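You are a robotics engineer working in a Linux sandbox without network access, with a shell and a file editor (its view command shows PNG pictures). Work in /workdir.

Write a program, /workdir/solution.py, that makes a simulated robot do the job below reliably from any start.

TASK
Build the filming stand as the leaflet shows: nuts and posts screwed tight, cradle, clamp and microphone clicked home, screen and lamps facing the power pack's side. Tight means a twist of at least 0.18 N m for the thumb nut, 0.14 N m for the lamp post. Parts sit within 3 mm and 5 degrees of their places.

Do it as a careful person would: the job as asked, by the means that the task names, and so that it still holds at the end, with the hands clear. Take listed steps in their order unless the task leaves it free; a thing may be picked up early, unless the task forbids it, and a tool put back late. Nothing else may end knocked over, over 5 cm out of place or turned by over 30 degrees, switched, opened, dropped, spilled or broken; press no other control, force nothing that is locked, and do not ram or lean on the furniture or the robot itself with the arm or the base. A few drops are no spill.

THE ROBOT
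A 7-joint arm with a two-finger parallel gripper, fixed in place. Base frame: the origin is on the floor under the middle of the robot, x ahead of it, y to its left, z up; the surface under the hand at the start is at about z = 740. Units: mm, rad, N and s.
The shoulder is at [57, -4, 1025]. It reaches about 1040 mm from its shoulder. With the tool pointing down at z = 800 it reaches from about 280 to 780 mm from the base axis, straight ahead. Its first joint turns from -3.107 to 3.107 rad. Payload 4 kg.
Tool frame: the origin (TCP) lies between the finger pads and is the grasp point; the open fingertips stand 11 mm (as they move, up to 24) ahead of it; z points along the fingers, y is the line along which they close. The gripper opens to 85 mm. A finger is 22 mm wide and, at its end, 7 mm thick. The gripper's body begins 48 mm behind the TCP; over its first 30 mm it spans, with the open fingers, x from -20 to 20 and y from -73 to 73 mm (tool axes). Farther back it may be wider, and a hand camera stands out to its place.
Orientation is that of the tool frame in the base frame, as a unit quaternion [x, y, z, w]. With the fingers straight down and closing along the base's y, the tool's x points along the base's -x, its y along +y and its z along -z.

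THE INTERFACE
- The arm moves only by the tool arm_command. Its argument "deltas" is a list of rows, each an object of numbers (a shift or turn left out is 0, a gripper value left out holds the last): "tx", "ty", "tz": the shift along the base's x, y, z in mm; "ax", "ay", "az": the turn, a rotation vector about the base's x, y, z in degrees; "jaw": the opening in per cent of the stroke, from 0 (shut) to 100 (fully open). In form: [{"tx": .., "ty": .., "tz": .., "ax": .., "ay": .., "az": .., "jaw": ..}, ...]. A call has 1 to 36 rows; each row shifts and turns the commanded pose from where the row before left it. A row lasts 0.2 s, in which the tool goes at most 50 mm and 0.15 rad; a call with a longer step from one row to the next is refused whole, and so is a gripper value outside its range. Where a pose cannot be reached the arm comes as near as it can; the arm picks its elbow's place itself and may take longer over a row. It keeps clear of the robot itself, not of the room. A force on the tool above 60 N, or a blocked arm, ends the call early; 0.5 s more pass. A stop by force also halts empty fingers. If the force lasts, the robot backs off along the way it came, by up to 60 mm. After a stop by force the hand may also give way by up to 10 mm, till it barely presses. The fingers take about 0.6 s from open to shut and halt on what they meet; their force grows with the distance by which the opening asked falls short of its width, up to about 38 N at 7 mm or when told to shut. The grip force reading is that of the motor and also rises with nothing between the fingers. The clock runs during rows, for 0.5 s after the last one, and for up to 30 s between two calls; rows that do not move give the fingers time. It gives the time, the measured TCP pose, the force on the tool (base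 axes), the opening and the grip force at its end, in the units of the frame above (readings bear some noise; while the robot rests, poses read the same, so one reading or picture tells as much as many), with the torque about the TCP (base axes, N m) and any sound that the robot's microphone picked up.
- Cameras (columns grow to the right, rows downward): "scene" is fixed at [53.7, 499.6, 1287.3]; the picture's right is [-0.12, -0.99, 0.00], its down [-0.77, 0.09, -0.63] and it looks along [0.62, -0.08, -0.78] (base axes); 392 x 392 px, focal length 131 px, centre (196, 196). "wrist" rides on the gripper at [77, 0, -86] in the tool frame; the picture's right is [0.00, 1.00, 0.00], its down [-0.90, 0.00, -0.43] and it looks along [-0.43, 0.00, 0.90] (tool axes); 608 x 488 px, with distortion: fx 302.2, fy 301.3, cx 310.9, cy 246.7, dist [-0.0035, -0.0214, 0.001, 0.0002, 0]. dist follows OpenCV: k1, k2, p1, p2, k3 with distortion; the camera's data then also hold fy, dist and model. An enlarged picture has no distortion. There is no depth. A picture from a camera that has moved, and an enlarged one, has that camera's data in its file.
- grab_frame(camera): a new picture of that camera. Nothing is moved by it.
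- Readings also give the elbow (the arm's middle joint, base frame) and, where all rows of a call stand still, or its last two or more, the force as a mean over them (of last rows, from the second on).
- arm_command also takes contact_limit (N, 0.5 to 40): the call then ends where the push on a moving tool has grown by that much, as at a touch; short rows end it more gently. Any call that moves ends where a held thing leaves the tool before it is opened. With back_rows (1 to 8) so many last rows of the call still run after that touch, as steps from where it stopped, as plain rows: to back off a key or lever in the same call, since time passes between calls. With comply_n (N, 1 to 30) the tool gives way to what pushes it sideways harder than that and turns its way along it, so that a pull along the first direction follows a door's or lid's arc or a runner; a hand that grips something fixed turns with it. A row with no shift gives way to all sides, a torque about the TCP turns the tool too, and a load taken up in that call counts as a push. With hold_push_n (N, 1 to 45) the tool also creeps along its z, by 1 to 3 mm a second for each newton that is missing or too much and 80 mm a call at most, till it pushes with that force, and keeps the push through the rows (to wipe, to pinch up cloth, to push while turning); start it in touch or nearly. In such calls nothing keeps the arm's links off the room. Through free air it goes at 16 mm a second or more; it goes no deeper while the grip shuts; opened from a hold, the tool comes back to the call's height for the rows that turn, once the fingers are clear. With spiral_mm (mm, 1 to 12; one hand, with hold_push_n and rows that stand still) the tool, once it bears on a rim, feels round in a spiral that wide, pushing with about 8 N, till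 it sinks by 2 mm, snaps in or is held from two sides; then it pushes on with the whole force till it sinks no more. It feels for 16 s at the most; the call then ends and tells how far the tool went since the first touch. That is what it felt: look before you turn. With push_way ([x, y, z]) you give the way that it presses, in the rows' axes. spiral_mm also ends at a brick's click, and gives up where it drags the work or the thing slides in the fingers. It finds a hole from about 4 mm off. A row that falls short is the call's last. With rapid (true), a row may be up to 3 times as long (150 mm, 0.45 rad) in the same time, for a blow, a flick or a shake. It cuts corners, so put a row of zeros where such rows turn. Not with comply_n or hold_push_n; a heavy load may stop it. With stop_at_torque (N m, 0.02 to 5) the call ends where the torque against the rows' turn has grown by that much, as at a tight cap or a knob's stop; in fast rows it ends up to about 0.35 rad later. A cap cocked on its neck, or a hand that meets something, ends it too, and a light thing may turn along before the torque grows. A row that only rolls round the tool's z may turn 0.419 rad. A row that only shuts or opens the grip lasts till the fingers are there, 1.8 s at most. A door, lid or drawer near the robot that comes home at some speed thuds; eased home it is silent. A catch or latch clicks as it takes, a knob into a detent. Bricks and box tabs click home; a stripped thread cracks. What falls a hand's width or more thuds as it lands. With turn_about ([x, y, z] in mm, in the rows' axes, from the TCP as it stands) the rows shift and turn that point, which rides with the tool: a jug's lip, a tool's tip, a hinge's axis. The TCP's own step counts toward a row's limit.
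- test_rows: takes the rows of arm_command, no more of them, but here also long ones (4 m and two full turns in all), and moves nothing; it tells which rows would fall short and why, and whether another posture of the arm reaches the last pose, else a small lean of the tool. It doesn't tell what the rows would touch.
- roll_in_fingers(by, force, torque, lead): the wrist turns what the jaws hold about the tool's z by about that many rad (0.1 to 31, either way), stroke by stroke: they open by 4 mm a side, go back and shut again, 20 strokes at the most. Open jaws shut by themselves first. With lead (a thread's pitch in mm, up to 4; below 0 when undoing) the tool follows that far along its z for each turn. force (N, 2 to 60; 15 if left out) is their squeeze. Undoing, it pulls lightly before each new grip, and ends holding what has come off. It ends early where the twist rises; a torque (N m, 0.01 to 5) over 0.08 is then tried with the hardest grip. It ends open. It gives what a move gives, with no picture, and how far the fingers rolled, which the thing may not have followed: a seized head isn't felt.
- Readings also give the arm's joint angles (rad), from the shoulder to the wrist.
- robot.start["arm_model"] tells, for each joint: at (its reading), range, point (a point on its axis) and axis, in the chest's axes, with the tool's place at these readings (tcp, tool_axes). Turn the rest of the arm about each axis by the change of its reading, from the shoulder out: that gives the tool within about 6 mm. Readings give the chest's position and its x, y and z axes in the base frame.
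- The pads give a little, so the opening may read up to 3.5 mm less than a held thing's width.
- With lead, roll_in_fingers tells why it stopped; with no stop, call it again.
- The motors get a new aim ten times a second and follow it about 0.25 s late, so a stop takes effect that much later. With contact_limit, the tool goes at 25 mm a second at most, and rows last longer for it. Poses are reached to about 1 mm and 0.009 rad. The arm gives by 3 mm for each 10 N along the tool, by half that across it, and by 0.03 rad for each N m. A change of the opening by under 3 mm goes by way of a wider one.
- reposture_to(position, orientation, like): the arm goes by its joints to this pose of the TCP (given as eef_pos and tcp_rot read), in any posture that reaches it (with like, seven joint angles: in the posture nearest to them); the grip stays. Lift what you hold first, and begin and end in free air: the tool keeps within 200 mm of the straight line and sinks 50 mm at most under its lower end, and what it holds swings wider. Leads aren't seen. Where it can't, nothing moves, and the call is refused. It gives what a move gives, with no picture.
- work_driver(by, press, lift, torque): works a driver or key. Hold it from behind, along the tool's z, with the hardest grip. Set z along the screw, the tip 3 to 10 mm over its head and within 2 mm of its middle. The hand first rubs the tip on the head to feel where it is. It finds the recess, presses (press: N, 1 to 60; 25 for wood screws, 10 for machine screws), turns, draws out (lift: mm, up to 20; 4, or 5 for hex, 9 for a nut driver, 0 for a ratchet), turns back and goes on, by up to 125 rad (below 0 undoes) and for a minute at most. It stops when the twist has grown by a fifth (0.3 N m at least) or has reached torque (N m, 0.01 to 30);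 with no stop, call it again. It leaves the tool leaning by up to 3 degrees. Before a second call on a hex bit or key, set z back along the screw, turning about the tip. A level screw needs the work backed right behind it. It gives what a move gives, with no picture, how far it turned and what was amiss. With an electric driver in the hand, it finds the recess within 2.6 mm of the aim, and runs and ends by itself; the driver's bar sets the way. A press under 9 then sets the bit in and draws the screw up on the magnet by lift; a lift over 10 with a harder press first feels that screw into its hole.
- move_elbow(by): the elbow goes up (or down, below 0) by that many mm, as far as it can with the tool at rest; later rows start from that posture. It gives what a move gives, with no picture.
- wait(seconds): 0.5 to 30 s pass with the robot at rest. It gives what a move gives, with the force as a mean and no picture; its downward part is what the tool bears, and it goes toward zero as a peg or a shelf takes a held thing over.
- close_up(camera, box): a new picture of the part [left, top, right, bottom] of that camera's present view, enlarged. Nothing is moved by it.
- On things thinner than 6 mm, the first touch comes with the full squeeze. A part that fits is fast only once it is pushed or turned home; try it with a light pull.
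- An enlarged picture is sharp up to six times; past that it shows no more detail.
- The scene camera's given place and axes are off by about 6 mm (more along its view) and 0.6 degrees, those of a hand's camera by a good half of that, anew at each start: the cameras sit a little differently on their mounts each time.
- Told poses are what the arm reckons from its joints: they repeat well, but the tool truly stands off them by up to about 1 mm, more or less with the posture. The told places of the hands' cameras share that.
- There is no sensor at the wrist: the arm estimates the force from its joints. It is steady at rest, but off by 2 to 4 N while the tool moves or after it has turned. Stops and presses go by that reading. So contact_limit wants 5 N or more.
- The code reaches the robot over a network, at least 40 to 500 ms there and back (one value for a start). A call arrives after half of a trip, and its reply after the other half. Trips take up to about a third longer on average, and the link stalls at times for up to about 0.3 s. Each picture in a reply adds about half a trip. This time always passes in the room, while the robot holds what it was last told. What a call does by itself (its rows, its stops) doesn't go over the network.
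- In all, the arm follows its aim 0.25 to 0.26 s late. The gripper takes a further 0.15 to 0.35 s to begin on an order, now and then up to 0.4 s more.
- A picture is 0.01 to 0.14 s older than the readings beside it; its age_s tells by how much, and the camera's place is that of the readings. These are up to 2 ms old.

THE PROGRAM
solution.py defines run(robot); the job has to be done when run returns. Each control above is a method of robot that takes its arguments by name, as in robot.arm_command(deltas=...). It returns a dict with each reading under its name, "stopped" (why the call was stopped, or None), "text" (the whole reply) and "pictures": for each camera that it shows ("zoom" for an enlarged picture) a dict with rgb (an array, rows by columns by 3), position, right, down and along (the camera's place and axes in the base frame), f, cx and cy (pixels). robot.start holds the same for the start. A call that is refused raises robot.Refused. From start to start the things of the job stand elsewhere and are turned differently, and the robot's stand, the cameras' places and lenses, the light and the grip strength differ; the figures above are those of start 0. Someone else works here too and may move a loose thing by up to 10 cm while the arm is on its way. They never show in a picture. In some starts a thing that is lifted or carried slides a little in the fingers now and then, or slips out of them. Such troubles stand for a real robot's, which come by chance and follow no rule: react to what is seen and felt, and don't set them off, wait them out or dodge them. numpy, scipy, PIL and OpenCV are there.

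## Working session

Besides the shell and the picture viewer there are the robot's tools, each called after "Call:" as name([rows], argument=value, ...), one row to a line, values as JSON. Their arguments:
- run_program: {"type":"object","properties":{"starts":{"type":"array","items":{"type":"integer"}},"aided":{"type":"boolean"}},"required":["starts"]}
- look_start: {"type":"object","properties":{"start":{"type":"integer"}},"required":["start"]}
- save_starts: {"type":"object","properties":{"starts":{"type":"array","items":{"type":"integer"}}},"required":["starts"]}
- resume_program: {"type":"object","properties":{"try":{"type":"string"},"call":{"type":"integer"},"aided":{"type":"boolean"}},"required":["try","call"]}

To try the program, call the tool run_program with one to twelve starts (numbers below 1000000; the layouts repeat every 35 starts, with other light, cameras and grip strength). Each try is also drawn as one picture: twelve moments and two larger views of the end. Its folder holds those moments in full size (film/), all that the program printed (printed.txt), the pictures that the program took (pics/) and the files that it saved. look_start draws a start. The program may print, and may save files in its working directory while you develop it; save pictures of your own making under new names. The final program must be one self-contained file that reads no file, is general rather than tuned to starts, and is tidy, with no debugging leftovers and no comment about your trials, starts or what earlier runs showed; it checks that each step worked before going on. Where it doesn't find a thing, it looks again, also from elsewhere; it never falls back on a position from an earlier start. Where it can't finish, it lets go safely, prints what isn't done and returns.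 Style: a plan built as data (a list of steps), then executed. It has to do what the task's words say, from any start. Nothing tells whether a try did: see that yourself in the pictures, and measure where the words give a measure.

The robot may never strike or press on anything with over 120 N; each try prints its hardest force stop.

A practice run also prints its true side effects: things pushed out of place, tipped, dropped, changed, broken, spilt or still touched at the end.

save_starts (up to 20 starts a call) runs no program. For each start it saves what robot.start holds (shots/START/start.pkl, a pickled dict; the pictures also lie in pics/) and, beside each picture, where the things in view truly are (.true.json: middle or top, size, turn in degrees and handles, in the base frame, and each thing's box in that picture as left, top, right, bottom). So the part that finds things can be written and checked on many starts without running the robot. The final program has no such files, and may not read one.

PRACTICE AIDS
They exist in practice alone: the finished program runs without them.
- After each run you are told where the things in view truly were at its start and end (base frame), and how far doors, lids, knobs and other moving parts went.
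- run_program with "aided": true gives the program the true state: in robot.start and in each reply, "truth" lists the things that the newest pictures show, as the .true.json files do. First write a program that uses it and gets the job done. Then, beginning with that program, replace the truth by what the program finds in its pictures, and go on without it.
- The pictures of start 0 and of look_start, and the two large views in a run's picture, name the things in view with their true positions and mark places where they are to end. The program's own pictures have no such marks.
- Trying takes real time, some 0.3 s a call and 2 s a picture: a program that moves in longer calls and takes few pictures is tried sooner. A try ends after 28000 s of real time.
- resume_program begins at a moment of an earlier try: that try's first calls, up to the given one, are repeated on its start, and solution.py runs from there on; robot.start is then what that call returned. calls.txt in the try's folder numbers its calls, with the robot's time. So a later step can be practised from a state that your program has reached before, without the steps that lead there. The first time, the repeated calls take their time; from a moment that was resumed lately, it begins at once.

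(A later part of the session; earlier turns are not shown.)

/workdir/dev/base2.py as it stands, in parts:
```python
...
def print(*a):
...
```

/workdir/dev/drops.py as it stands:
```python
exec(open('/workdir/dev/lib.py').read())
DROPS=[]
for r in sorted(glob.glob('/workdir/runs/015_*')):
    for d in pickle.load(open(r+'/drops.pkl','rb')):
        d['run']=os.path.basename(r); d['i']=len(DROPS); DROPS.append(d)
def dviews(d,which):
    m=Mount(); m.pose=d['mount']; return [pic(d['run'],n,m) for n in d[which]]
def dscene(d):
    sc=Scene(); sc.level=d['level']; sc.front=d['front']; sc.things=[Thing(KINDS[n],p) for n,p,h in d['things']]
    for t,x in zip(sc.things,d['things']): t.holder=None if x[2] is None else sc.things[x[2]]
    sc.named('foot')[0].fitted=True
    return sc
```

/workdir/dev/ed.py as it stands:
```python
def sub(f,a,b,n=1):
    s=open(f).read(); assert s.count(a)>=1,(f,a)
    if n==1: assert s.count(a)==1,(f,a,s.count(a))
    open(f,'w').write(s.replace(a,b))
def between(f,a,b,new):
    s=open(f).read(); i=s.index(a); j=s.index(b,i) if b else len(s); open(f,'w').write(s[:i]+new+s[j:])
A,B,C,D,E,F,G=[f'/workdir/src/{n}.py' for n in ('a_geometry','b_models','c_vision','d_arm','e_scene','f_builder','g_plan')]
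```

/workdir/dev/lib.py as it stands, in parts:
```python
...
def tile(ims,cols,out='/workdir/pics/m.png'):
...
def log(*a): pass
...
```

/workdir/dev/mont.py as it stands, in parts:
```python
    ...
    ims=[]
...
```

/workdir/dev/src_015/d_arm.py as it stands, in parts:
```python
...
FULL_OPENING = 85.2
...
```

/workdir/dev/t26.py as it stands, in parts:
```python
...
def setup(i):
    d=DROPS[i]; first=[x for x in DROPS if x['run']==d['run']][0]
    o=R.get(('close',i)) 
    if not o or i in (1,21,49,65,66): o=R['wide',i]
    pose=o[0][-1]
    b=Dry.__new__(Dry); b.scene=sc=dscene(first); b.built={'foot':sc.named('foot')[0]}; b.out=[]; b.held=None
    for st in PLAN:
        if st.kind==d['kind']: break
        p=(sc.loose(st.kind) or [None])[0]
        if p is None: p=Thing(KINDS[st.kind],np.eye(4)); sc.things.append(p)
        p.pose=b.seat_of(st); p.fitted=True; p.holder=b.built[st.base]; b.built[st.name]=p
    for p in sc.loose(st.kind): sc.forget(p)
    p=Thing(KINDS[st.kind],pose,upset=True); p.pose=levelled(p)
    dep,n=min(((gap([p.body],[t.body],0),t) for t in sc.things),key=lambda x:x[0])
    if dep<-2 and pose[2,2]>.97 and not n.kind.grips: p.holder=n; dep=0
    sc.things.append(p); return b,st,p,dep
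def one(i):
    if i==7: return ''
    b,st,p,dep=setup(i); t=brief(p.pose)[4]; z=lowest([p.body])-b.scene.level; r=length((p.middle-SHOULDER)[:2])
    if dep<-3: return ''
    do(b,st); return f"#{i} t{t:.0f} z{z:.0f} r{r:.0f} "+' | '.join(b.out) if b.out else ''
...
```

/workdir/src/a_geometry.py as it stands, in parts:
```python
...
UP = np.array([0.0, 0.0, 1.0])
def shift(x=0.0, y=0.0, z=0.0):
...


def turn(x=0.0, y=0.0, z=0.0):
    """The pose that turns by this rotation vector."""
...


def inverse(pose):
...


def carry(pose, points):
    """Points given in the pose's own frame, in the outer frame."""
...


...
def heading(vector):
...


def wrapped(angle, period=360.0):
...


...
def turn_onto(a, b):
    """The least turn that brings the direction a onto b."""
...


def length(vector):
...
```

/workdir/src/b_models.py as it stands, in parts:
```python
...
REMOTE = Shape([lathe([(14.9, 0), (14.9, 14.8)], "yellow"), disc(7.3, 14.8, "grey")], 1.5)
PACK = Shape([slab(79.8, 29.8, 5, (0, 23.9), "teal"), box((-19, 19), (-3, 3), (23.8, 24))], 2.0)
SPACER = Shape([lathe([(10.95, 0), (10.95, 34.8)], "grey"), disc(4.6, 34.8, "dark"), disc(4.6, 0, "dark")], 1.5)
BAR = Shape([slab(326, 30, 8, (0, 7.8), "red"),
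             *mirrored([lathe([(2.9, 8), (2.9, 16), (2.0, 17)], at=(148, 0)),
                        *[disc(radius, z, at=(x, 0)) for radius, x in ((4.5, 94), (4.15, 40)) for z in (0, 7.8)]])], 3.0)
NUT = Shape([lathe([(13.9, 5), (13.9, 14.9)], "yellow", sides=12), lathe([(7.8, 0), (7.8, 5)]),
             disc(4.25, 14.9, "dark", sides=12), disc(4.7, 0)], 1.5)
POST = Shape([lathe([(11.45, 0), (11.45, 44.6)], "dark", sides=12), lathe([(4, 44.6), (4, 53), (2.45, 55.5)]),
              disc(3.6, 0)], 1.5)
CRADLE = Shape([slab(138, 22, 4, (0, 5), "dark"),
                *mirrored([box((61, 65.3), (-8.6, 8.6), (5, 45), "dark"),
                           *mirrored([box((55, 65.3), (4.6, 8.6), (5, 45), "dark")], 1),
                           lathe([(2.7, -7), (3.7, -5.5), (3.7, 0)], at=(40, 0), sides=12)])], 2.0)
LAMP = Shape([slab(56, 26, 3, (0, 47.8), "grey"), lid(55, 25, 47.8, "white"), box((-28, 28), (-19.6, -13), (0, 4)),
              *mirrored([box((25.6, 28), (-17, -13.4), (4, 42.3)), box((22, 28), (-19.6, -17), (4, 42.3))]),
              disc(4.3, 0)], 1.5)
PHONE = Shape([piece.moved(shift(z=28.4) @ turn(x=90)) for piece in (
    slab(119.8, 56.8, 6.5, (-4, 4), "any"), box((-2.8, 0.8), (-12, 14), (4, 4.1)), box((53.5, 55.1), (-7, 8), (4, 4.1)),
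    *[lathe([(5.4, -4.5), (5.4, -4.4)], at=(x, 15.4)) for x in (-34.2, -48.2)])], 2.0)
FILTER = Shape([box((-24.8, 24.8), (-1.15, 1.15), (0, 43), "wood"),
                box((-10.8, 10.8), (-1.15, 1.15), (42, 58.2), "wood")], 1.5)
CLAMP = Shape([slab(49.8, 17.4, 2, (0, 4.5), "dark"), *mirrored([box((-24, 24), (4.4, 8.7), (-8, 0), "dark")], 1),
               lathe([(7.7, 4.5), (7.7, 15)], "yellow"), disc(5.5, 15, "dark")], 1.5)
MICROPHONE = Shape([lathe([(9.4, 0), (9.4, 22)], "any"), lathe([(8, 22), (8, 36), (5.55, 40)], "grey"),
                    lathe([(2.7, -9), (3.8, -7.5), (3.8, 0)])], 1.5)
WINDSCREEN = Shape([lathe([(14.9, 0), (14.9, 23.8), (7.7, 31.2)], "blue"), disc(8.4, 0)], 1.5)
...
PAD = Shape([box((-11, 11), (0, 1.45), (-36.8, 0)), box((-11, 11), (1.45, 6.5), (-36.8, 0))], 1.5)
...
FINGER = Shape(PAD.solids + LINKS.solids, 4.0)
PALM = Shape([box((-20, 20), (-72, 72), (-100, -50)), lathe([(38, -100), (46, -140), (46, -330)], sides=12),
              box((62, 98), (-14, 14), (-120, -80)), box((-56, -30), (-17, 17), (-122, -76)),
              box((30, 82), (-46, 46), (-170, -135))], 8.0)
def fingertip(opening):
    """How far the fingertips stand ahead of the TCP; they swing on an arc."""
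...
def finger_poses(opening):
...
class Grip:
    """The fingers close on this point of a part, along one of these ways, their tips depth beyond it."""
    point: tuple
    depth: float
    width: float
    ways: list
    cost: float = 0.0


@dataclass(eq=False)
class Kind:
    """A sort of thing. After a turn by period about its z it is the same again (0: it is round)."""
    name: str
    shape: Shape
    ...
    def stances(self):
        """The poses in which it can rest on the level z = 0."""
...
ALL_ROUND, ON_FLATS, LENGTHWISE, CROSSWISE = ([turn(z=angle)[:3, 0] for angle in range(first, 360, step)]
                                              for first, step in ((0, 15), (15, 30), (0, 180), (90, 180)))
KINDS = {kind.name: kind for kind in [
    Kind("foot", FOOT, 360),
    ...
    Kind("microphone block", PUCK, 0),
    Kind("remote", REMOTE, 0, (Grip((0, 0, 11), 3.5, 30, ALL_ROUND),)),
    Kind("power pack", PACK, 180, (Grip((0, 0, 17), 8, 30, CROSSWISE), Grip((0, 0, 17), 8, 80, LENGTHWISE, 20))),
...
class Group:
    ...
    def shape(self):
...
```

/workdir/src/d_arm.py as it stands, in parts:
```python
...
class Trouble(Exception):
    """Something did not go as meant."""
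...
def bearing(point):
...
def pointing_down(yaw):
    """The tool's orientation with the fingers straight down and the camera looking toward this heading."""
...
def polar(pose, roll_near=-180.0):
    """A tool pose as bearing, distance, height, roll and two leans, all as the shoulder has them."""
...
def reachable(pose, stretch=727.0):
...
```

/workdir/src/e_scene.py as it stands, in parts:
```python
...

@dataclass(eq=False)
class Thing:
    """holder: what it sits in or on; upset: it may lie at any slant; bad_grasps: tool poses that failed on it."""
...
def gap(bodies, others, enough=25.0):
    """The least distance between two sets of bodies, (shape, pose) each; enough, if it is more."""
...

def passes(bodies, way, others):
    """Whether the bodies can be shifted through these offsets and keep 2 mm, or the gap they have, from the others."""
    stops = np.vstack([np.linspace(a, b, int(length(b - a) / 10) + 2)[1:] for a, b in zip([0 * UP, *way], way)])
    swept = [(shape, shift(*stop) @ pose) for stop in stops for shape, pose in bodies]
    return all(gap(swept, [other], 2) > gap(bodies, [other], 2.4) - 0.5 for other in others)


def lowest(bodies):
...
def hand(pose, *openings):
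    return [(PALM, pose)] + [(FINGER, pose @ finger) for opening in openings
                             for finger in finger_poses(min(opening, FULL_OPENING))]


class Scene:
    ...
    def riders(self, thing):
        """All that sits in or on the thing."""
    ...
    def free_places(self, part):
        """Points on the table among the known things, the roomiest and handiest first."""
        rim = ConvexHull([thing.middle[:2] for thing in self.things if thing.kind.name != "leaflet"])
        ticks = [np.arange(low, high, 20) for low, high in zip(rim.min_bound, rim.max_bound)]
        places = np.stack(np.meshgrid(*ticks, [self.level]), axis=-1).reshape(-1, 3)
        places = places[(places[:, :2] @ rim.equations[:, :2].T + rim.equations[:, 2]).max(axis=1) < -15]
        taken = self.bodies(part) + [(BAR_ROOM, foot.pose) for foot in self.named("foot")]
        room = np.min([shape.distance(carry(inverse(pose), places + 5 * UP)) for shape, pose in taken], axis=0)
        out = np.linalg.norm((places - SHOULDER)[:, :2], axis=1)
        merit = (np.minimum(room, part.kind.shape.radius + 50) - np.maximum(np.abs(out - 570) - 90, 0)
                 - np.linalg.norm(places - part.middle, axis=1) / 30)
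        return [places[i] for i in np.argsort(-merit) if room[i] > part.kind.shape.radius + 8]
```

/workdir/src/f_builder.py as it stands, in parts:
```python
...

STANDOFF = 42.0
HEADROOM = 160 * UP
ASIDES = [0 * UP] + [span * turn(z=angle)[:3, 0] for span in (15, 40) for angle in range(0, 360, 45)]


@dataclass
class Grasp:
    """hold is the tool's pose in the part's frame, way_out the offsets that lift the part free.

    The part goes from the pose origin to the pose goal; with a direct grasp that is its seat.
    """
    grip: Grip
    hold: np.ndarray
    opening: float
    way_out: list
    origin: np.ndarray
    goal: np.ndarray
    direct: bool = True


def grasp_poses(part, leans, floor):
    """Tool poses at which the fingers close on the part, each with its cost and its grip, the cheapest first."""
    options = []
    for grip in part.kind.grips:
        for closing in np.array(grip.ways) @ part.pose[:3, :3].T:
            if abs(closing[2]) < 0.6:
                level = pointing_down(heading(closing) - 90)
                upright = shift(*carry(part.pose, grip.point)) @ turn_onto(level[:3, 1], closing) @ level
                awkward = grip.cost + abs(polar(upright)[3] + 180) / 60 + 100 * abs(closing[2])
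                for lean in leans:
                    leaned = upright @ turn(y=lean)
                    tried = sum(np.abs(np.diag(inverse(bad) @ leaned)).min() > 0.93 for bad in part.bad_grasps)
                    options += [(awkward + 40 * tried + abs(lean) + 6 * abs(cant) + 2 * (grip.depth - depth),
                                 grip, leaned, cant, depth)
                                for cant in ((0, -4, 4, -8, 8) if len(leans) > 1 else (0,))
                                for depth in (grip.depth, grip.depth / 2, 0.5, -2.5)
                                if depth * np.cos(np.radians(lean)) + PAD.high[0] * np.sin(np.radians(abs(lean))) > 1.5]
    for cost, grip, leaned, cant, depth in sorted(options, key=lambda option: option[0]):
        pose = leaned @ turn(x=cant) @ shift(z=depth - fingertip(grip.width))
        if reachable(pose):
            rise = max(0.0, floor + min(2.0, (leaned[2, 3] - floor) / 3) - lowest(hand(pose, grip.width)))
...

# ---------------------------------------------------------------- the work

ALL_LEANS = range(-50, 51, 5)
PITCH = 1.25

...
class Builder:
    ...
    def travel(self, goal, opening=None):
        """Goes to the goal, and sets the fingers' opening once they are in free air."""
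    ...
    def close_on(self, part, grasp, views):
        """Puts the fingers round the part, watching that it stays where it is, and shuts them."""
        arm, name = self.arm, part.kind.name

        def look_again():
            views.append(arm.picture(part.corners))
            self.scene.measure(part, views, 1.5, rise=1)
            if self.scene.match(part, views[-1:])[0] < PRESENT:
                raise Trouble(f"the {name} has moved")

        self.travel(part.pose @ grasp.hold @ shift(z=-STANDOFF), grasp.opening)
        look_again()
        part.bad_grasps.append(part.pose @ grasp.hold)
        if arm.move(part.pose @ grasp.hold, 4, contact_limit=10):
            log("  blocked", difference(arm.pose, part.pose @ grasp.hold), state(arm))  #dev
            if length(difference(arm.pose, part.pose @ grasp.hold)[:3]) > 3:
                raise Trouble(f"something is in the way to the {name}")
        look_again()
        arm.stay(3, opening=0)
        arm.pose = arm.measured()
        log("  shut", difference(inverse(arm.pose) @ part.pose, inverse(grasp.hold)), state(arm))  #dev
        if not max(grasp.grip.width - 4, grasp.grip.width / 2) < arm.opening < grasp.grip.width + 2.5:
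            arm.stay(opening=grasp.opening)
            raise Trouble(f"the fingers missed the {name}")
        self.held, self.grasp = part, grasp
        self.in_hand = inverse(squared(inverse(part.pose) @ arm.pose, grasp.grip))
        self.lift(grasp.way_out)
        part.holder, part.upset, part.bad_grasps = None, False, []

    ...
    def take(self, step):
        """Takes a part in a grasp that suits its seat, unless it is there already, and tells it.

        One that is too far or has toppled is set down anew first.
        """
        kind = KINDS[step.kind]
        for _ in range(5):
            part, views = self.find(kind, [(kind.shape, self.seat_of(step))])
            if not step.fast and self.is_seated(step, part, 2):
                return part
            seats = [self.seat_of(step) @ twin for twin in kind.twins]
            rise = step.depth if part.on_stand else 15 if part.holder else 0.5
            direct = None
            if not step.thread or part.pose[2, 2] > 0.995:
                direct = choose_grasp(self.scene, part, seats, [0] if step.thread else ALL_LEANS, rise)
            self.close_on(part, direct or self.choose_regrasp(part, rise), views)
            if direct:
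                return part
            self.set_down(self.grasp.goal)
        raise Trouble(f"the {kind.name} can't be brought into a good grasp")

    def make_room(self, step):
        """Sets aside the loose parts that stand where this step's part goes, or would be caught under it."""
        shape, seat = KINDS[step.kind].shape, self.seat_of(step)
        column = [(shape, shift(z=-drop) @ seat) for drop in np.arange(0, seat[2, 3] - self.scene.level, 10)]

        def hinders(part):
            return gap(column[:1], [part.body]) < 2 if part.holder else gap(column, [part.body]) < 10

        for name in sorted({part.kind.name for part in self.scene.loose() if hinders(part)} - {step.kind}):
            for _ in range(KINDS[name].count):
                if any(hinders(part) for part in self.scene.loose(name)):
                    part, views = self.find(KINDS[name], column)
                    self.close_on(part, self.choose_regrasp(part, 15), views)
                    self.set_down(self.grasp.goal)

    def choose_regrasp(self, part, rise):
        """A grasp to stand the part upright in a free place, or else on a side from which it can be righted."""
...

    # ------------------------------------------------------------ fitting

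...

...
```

```bash
cd /workdir && kill -- -$(cat /tmp/bash_jobs.1000/17be800c9a3d/pid); cat > /tmp/e.py <<'EOF'
exec(open('/workdir/dev/ed.py').read())
between(B,'''    """The fingers close on this point of a part''','@dataclass(eq=False)\nclass Kind','''    """The fingers close on this point of a part, along one of these ways, their tips depth beyond it.

    A grip that costs MAKESHIFT is good for moving the part, but not for fitting it.
    """
    point: tuple
    depth: float
    width: float
    ways: list
    cost: float = 0.0


''')
between(B,'''    Kind("remote", REMOTE''',']}\n','''    Kind("remote", REMOTE, 0, (Grip((0, 0, 11), 3.5, 30, ALL_ROUND), *makeshift(7, 14.8, ENDWISE, (0, 0, 7.4)))),
    Kind("power pack", PACK, 180, (Grip((0, 0, 17), 8, 30, CROSSWISE), *makeshift(6, 79.8, LENGTHWISE, (0, 0, 12)),
                                   *makeshift(6, 30, CROSSWISE, (-25, 0, 12), (25, 0, 12)),
                                   *makeshift(6, 24, ENDWISE, (0, 0, 12)))),
    Kind("spacer", SPACER, 0, (Grip((0, 0, 25), 10, 22, ALL_ROUND), *makeshift(6, 22, ALL_ROUND, (0, 0, 8)),
                               *makeshift(6, 34.8, ENDWISE, (0, 0, 17.4)))),
    Kind("cross bar", BAR, 180, (Grip((0, 0, 4), 7, 30, CROSSWISE), *makeshift(7, 30, CROSSWISE, (-28, 0, 4), (28, 0, 4)))),
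    Kind("thumb nut", NUT, 30, (Grip((0, 0, 10), 6, 27, ON_FLATS), *makeshift(6, 14.9, ENDWISE, (0, 0, 7.45)))
         , 2),
    Kind("lamp post", POST, 30, (Grip((0, 0, 33), 11, 22.2, ON_FLATS), *makeshift(6, 22.2, ON_FLATS, (0, 0, 10))), 2),
    Kind("cradle", CRADLE, 180, (Grip((0, 0, 2.5), 1.7, 22, CROSSWISE),
                                 *makeshift(8, 10.3, LENGTHWISE, (-60.15, 0, 28), (60.15, 0, 28)),
                                 *makeshift(4, 22, CROSSWISE, (-28, 0, 2.5), (28, 0, 2.5)),
                                 *makeshift(6, 5, ENDWISE, (0, 0, 2.5)))),
    Kind("lamp", LAMP, 360, (Grip((0, 0, 36), 10, 56, LENGTHWISE), Grip((0, 0, 36), 10, 26.4, CROSSWISE, 12),
                             *makeshift(6, 56, LENGTHWISE, (0, 0, 14)), *makeshift(6, 47.8, ENDWISE, (0, 0, 23.9))), 2, True),
    Kind("phone", PHONE, 360, (*[Grip((x, 0, 44), 11, 8, CROSSWISE, abs(x) / 2) for x in (0, -24, 24, -36, 36)],
                               *makeshift(8, 8, CROSSWISE, (-44, 0, 42), (44, 0, 42), (-44, 0, 14), (44, 0, 14)),
                               *makeshift(6, 56.8, ENDWISE, (0, 0, 28.4), (-38, 0, 28.4), (38, 0, 28.4))), 1, True),
    Kind("filter", FILTER, 180, (Grip((0, 0, 52), 5.5, 2.3, CROSSWISE), Grip((0, 0, 51), 5.5, 21.6, LENGTHWISE, 30),
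                                 *makeshift(5, 49.6, LENGTHWISE, (0, 0, 10), (0, 0, 32)),
                                 *makeshift(5, 58.2, ENDWISE, (0, 0, 29.1))), 2, True),
    Kind("clamp", CLAMP, 180, (Grip((0, 0, 0), 5, 17.4, CROSSWISE), Grip((0, 0, 2), 5, 49.8, LENGTHWISE, 20),
                               *makeshift(6, 23, ENDWISE, (0, 0, 3.5)))),
    Kind("microphone", MICROPHONE, 0, (Grip((0, 0, 14), 8, 18.8, ALL_ROUND), *makeshift(6, 49, ENDWISE, (0, 0, 15.5)))),
    Kind("windscreen", WINDSCREEN, 0, (Grip((0, 0, 15), 8, 30, ALL_ROUND), *makeshift(8, 31.2, ENDWISE, (0, 0, 15.6)))),
''')
sub(B,")))\n         , 2),","))), 2),")
sub(B,'''KINDS = {kind.name''','''ENDWISE = [UP, -UP]
MAKESHIFT = 40


def makeshift(depth, width, ways, *points):
    return [Grip(point, depth, width, ways, MAKESHIFT) for point in points]


KINDS = {kind.name''')
sub(E,'''def passes(bodies, way, others):''','''def is_clear(bodies, others, margin=0.3):
    return all(gap([body], [other], margin) >= margin for other in others for body in bodies)


def passes(bodies, way, others):''')
sub(E,"return all(gap(swept, [other], 2) > gap(bodies, [other], 2.4) - 0.5 for other in others)","return all(is_clear(swept, [other], gap(bodies, [other], 2.4) - 0.5) for other in others)")
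sub(E,'''    return [(PALM, pose)] + [(FINGER, pose @ finger) for opening in openings
                             for finger in finger_poses(min(opening, FULL_OPENING))]''','''    fingers = [(FINGER, pose @ finger) for opening in openings for finger in finger_poses(min(opening, FULL_OPENING))]
    return fingers + [(PALM, pose)]''')
between(F,"STANDOFF = 42.0","# ---------------------------------------------------------------- the work",'''STANDOFF = 42.0
HEADROOM = 160 * UP
ASIDES = [0 * UP] + [span * turn(z=angle)[:3, 0] for span in (15, 40, 75) for angle in range(0, 360, 45)]
ALL_LEANS = range(-70, 71, 5)


@dataclass
class Grasp:
    """hold is the tool's pose in the part's frame; the hand comes from standoff behind it and leaves by way_out.

    The part goes from the pose origin to the pose goal; with a direct grasp that is its seat.
    """
    grip: Grip
    hold: np.ndarray
    opening: float
    standoff: float
    way_out: list
    origin: np.ndarray
    goal: np.ndarray
    direct: bool


def suited(goals, hold):
    """Those of the goals at which the hand, holding the part so, comes from above."""
    tools = goals @ hold
    return goals[(tools[:, 2, 2] < -0.4) & (np.abs(tools[:, 2, 1]) < 0.35)]


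def grasp_poses(part, grips, leans, floor, goals):
    """Tool poses at which the fingers close on the part, each with its cost and its grip, the cheapest first."""
    options = []
    for grip in grips:
        for closing in np.array(grip.ways) @ part.pose[:3, :3].T:
            level = pointing_down(heading(closing) - 90)
            upright = shift(*carry(part.pose, grip.point)) @ turn_onto(level[:3, 1], closing) @ level
            awkward = grip.cost + abs(polar(upright)[3] + 180) / 60 + 100 * abs(closing[2])
            for lean in leans if abs(closing[2]) < 0.75 else ():
                leaned = upright @ turn(y=lean)
                ends = suited(goals, inverse(part.pose) @ leaned) @ inverse(part.pose) @ leaned
                tried = sum(np.abs(np.diag(inverse(bad) @ leaned)).min() > 0.93 for bad in part.bad_grasps)
                slant = max(abs(lean), np.degrees(np.arccos(min(-ends[:, 2, 2].min(initial=0), 1))) - 10)
                options += [(awkward + 40 * tried + slant + 6 * abs(cant) + 2 * (grip.depth - depth), grip, leaned, cant, depth)
                            for cant in ((0, -4, 4, -8, 8) if len(leans) > 1 else (0,))
                            for depth in (grip.depth, grip.depth / 2, 0.5, -2.5) if len(ends)
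                            if depth * np.cos(np.radians(lean)) + PAD.high[0] * np.sin(np.radians(abs(lean))) > 1.5]
    for cost, grip, leaned, cant, depth in sorted(options, key=lambda option: option[0]):
        pose = leaned @ turn(x=cant) @ shift(z=depth - fingertip(grip.width))
        rise = max(0.0, floor + min(2.0, 0.6 * (leaned[2, 3] - floor) - 1.1) - lowest(hand(pose, grip.width)))
        pose = shift(z=rise) @ pose
        aside, _, ahead = carry(inverse(pose), leaned[:3, 3])
        if abs(aside) < PAD.high[0] + 1 and ahead < fingertip(grip.width) + 3 and reachable(pose):
            yield cost, grip, pose


def squared(hold, grip):
    """The hold, once the pads have drawn the part into their middle and laid it flat against themselves."""
    closing = max(grip.ways, key=lambda way: way @ hold[:3, 1])
    hold = shift(*grip.point) @ turn_onto(hold[:3, 1], closing) @ inverse(shift(*grip.point)) @ hold
    return hold @ shift(y=carry(inverse(hold), grip.point)[1])


def access(pose, opening, others):
    """From how far behind the pose the hand, this far open, can come along its fingers; None if from nowhere."""
    bodies = hand(pose, opening)
    for standoff in (STANDOFF, 2 * STANDOFF) if is_clear(bodies, others) else ():
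        back = -standoff * pose[:3, 2]
        if reachable(shift(*back) @ pose, 760) and passes(bodies, [back, back + HEADROOM], others):
            return standoff
    return None


def choose_goal(scene, hold, grip, goals, others):
    """The handiest of the goals at which a part in this hold can be put down and let go, or None."""
    def awkwardness(end):
        return 300 * abs(end[2, 1]) + abs(wrapped(heading(end[:3, 1]) + 80 - bearing(end[:3, 3])))

    for goal in sorted(suited(goals, hold), key=lambda goal: awkwardness(goal @ hold)):
        end = goal @ hold
        shut = hand(end, grip.width)
        if (lowest(shut) > scene.level - 1.5 and reachable(end) and reachable(shift(z=70) @ end, 760) and is_clear(shut, others)
                and access(end, grip.width + 10, others) == STANDOFF and passes(shut, [HEADROOM], others)):
            return goal
    return None


def choose_grasp(scene, part, goals, leans, rise, direct):
    """The best grasp that is free both where the part is and at one of the goals, or None.

    The part has to go up by rise before it can go aside, out from under what overhangs it.
    """
    pile = [part, *scene.riders(part)]
    own = [thing.body for thing in pile]
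    all_others, others = (sorted(scene.bodies(*pile, apart), key=lambda body: gap(own, [body], 60)) for apart in (None, part.holder))
    ways = [[up * UP, up * UP + aside, HEADROOM + aside] for aside in ASIDES for up in {rise, max(rise, 8)}]
    ways = [way for way in ways if passes(own, way, others)]
    grips = [grip for grip in part.kind.grips if ways and (grip.cost < MAKESHIFT or not direct)]
    floor = lowest(own) if not part.holder and scene.level < lowest(own) < scene.level + 3 else scene.level
    best, least = None, np.inf
    for cost, grip, pose in grasp_poses(part, grips, leans, floor, np.array(goals)):
        if cost >= least:
            break
        hold = inverse(part.pose) @ pose
        if not (is_clear(hand(pose, grip.width), all_others) and is_clear(hand(pose, grip.width + 7), others)
                and is_clear(hand(part.pose @ squared(hold, grip), grip.width + 5), own, 1.5)):
            continue
        tightness, spare = min((2 * (12 - gap(hand(pose, grip.width + spare), others, 12)) + (20 - spare) / 2, spare)
                               for spare in (7, 20))
        opening = min(grip.width + spare, FULL_OPENING)
        goal = choose_goal(scene, squared(hold, grip), grip, np.array(goals), all_others) if cost + tightness < least else None
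        standoff = None if goal is None else access(pose, opening, others)
        for up, aside, away in ways if standoff else ():
            total = cost + tightness + length(aside - up) / 2
            if (total < least and reachable(shift(*aside[:2], 20) @ pose, 729)
                    and passes(hand(pose, grip.width), [up, aside, away], others)):
                way_out = [up, aside, aside + 18 * UP] if length(aside - up) else [(rise + 18) * UP]
                best, least = Grasp(grip, hold, opening, standoff, way_out, part.pose, goal, direct), total
    log("  grasp cost", least, best and (best.grip.point, best.grip.width, best.opening, polar(part.pose @ best.hold), best.way_out[-1], direct))  #dev
    return best


def choose_regrasp(scene, part, rise):
    """A grasp to set the part down in a free place: upright, or else so that it can be righted, or else as it lies."""
    def order(stance):
        up = stance[2, :3]
        rightable = np.abs(np.array(part.kind.grips[0].ways) @ up).min() < 0.3
        return round(-up[2]), not rightable, -max(up @ (part.pose @ twin)[2, :3] for twin in part.kind.twins)

    places = scene.free_places(part)
    for stance in sorted(part.kind.stances, key=order):
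        centred = shift(*-carry(stance, part.kind.shape.middle)[:2]) @ stance
        goals = [shift(*place) @ turn(z=yaw) @ centred @ twin
                 for place in places for yaw in range(0, 360, 45) for twin in part.kind.twins]
        grasp = goals and choose_grasp(scene, part, goals, ALL_LEANS, rise, False)
        if grasp:
            return grasp
    raise Trouble(f"the {part.kind.name} can't be grasped where it is")


''')
sub(F,"ALL_LEANS = range(-50, 51, 5)\n","")
between(F,"    def choose_regrasp(self","    # ------------------------------------------------------------ fitting","")
sub(F,"self.choose_regrasp(part, 15)","choose_regrasp(self.scene, part, 15)")
between(F,"            direct = None\n","            if direct:",'''            can_stand = kind.stances[0][2, 2] > 0.9
            direct = None
            if not can_stand or part.pose[2, 2] > (0.999 if step.thread else 0.98):
                direct = choose_grasp(self.scene, part, seats, [0] if step.thread else ALL_LEANS[4:-4] if can_stand else ALL_LEANS, rise, True)
            self.close_on(part, direct or choose_regrasp(self.scene, part, rise), views)
''')
sub(F,"self.travel(part.pose @ grasp.hold @ shift(z=-STANDOFF), grasp.opening)","self.travel(part.pose @ grasp.hold @ shift(z=-grasp.standoff), grasp.opening)")
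sub(E,"return [places[i] for i in np.argsort(-merit) if room[i] > part.kind.shape.radius + 8]","return [places[i] for i in np.argsort(-merit) if room[i] > part.kind.shape.radius + 8][:1]")
sub('/workdir/dev/t26.py',"if not o or i in (1,21,49,65,66)","if not o or i in (21,49,65,66)")
sub('/workdir/dev/t26.py',"    pose=o[0][-1]\n","    pose=o[0][-1]\n    if d['kind']=='spacer' and pose[2,2]<-.5: pose=pose@shift(z=34.8)@turn(x=180)\n")
sub('/workdir/dev/t26.py',"if i==7:","if i in (1,7,12):")
EOF
python3 /tmp/e.py; export OMP_NUM_THREADS=1 OPENBLAS_NUM_THREADS=1; python3 -c "
exec(open('/workdir/dev/lib.py').read())
for k in KINDS.values():
    if k.grips: print(k.name,[s[2,:3].round(2).tolist() for s in k.stances])"; time timeout 560 python3 dev/t26.py
```

```text
remote [[0.0, 0.0, 1.0], [-0.13, -0.99, -0.0], [0.0, 0.0, -1.0]]
power pack [[0.0, 0.0, 1.0], [0.0, -1.0, 0.0], [1.0, 0.0, 0.0], [0.0, 0.0, -1.0]]
spacer [[0.0, 0.0, 1.0], [-0.13, -0.99, -0.0], [0.0, 0.0, -1.0]]
cross bar [[0.0, 0.0, 1.0], [0.0, -1.0, 0.0], [0.0, 0.0, -1.0]]
thumb nut [[0.0, 0.0, 1.0], [-0.26, -0.97, 0.0], [0.0, 0.0, -1.0]]
lamp post [[0.0, 0.0, 1.0], [-0.26, -0.97, 0.0], [0.0, 0.0, -1.0]]
cradle [[0.0, 0.0, 1.0], [0.0, -1.0, -0.06], [1.0, 0.0, -0.09], [0.0, 0.0, -1.0]]
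lamp [[0.0, 0.0, 1.0], [0.0, -1.0, 0.0], [1.0, 0.0, 0.0], [0.0, 1.0, 0.0], [-1.0, 0.0, 0.0], [0.0, 0.0, -1.0]]
phone [[0.0, 0.0, 1.0], [-0.0, -1.0, 0.0], [1.0, 0.0, 0.0], [0.0, 1.0, -0.0], [-1.0, 0.0, 0.0], [0.0, 0.0, -1.0]]
filter [[0.0, -1.0, 0.0]]
clamp [[0.0, 0.0, 1.0], [0.0, -1.0, 0.0], [1.0, 0.0, 0.0], [0.0, 0.0, -1.0]]
microphone [[0.0, 0.0, 1.0], [-0.13, -0.99, -0.0], [0.0, 0.0, -1.0]]
windscreen [[0.0, 0.0, 1.0], [-0.13, -0.99, -0.0], [0.0, 0.0, -1.0]]
#0 t96 z1 r622 filter:regrasp(up0) lean16/2 cant6 g4 | filter:lean40/50 g1
#2 t53 z1 r649 FAIL the phone can't be grasped where it is
#3 t91 z0 r558 microphone:regrasp(up-0) lean35 cant4 aside[-28.28  28.28  18.5 ] | microphone:regrasp(up1) lean41/50 cant7 | (15s)
#4 t90 z1 r448 lamp:regrasp(up1) lean40/50
#11 t0 z0 r551 FAIL the thumb nut can't be grasped where it is | (20s)
#14 t11 z2 r597 cross bar:lean10/5 cant10
#15 t90 z0 r664 filter:lean40/50 g1
#19 t90 z1 r506 microphone:regrasp(up1) lean46/50 cant25 aside[-28.28  28.28  18.5 ] | (31s)
#21 t90 z2 r484 lamp:regrasp(up1) lean39/56 cant23
#22 t89 z-0 r599 FAIL the clamp can't be grasped where it is
#25 t119 z5 r509 windscreen:regrasp(up-1) lean65/4 aside[-28.28 -28.28  18.5 ] | windscreen:regrasp(up-0) lean40/50 | windscreen:regrasp(up1) lean49/55 cant37 | (28s)
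#27 t0 z-1 r742 spacer:lean5
#28 t179 z-1 r426 remote:regrasp(up-0) lean40/51 | remote:regrasp(up1) lean41/50 cant8
#33 t90 z1 r705 filter:lean40/50 g1
#34 t90 z0 r681 filter:regrasp(up0) lean0 g3 | filter:regrasp(up0) lean0 g2 | filter:regrasp(up0) lean0 g2 | filter:regrasp(up0) lean0 g2 | filter:regrasp(up0) lean0 g2 | FAIL the filter can't be brought into a good grasp | (10s)
#35 t73 z-1 r684 FAIL the phone can't be grasped where it is
#36 t90 z14 r533 microphone:regrasp(up-0) lean30/0 g1 | microphone:regrasp(up1) lean41/50 cant8 | (28s)
#37 t70 z1 r447 lamp:regrasp(up1) lean20/50 | lamp:lean0 g1
#39 t0 z0 r565 clamp:lean5
#47 t90 z-2 r394 thumb nut:regrasp(up1) lean41/50 cant12
#51 t90 z0 r451 filter:lean45 g1 aside[-75.    0.   18.5]
#52 t73 z1 r692 FAIL the phone can't be grasped where it is
#53 t90 z1 r586 microphone:regrasp(up1) lean51 cant34 | microphone:lean10 | (5s)
#54 t90 z3 r470 FAIL the lamp can't be grasped where it is
#60 t92 z-1 r633 spacer:regrasp(up1) lean41/57 cant23
#61 t90 z-0 r389 spacer:regrasp(up1) lean40/50 cant2
#62 t89 z-1 r493 remote:regrasp(up1) lean26/64 cant6
#63 t179 z0 r599 thumb nut:regrasp(up0) lean40/49 | thumb nut:regrasp(up1) lean30/60
#67 t70 z1 r539 filter:lean30/40 g1
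#68 t77 z13 r517 filter:lean70/7 g1 aside[ -0.  -75.   18.5]
#69 t0 z-1 r530 phone:lean10
#71 t90 z0 r402 microphone:regrasp(up1) lean40/50 cant1
#72 t0 z2 r824 lamp:lean25 cant4 g1
#73 t0 z1 r365 clamp:lean15 g1
#75 t90 z0 r288 lamp post:regrasp(up1) lean65/25 cant5
#76 t134 z-0 r404 windscreen:regrasp(up-0) lean24/62 cant19 | windscreen:regrasp(up1) lean36/55 cant8 | (9s)
#79 t90 z-1 r416 thumb nut:regrasp(up1) lean35/65 cant25
#83 t90 z1 r534 filter:regrasp(up0) lean0 g2 | filter:regrasp(up0) lean0 g4 | filter:lean55/35 g1 aside[-10.61  10.61  18.5 ] | (7s)
#84 t90 z0 r656 filter:regrasp(up0) lean0 g4 | filter:lean40/50 cant3 g1
#85 t8 z5 r700 phone:lean12/10 cant8
#86 t68 z0 r497 cradle:regrasp(up1) lean30/38 g2 aside[-53.03 -53.03  18.5 ] | (13s)
#93 t91 z-1 r443 spacer:regrasp(up-0) lean7 cant7 | spacer:regrasp(up1) lean45 cant8 | (22s)
#96 t90 z-1 r450 thumb nut:regrasp(up1) lean58/46 cant38
#97 t0 z14 r491 thumb nut:regrasp(up1) lean25 aside[-15.    0.   18.5] | (7s)
#98 t0 z0 r505 power pack:lean10/workdir/src/d_arm.py:50: RuntimeWarning: invalid value encountered in arccos
  dip = np.arcsin(wrist[2] / span) - np.arccos((span ** 2 + FOREARM ** 2 - UPPER_ARM ** 2) / (2 * span * FOREARM))
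/workdir/src/d_arm.py:50: RuntimeWarning: invalid value encountered in arccos
  dip = np.arcsin(wrist[2] / span) - np.arccos((span ** 2 + FOREARM ** 2 - UPPER_ARM ** 2) / (2 * span * FOREARM))

real	2m40.295s
user	5m15.094s
sys	0m0.315s
```

```bash
cd /workdir && cat >> dev/lib.py <<'EOF'
def topview(sc,c,r=160,S=480,extra=(),mark=None):
    im=np.full((S,S,3),255,np.uint8); L=[]
    for sh,p,col in [(*t.body,(0,0,255) if t is mark else (0,0,0)) for t in sc.things]+[(*b,(0,160,0)) for b in extra]:
        for s in sh.solids: P=carry(p,s.corners); L.append((P[:,2].max(),P,col))
    for z,P,col in sorted(L,key=lambda x:x[0]):
        q=cv2.convexHull((np.c_[c[1]-P[:,1],c[0]-P[:,0]]*S/2/r+S/2).astype(np.int32)); o=im.copy(); g=int(max(60,240-(z-740)*1.3))
        cv2.fillConvexPoly(o,q,(g,g,g)); im=cv2.addWeighted(o,.4,im,.6,0); cv2.polylines(im,[q],True,col,1,cv2.LINE_AA)
    return im
EOF
cat > /tmp/a.py <<'EOF'
exec(open('/workdir/dev/t26.py').read().rsplit("if __name__",1)[0])
ims=[]
for i in (2,35,52,11,22,54):
    b,st,p,dep=setup(i); ims.append(topview(b.scene,p.middle,mark=p))
tile(ims,3)
EOF
python3 /tmp/a.py
```

```text
(no output)
```

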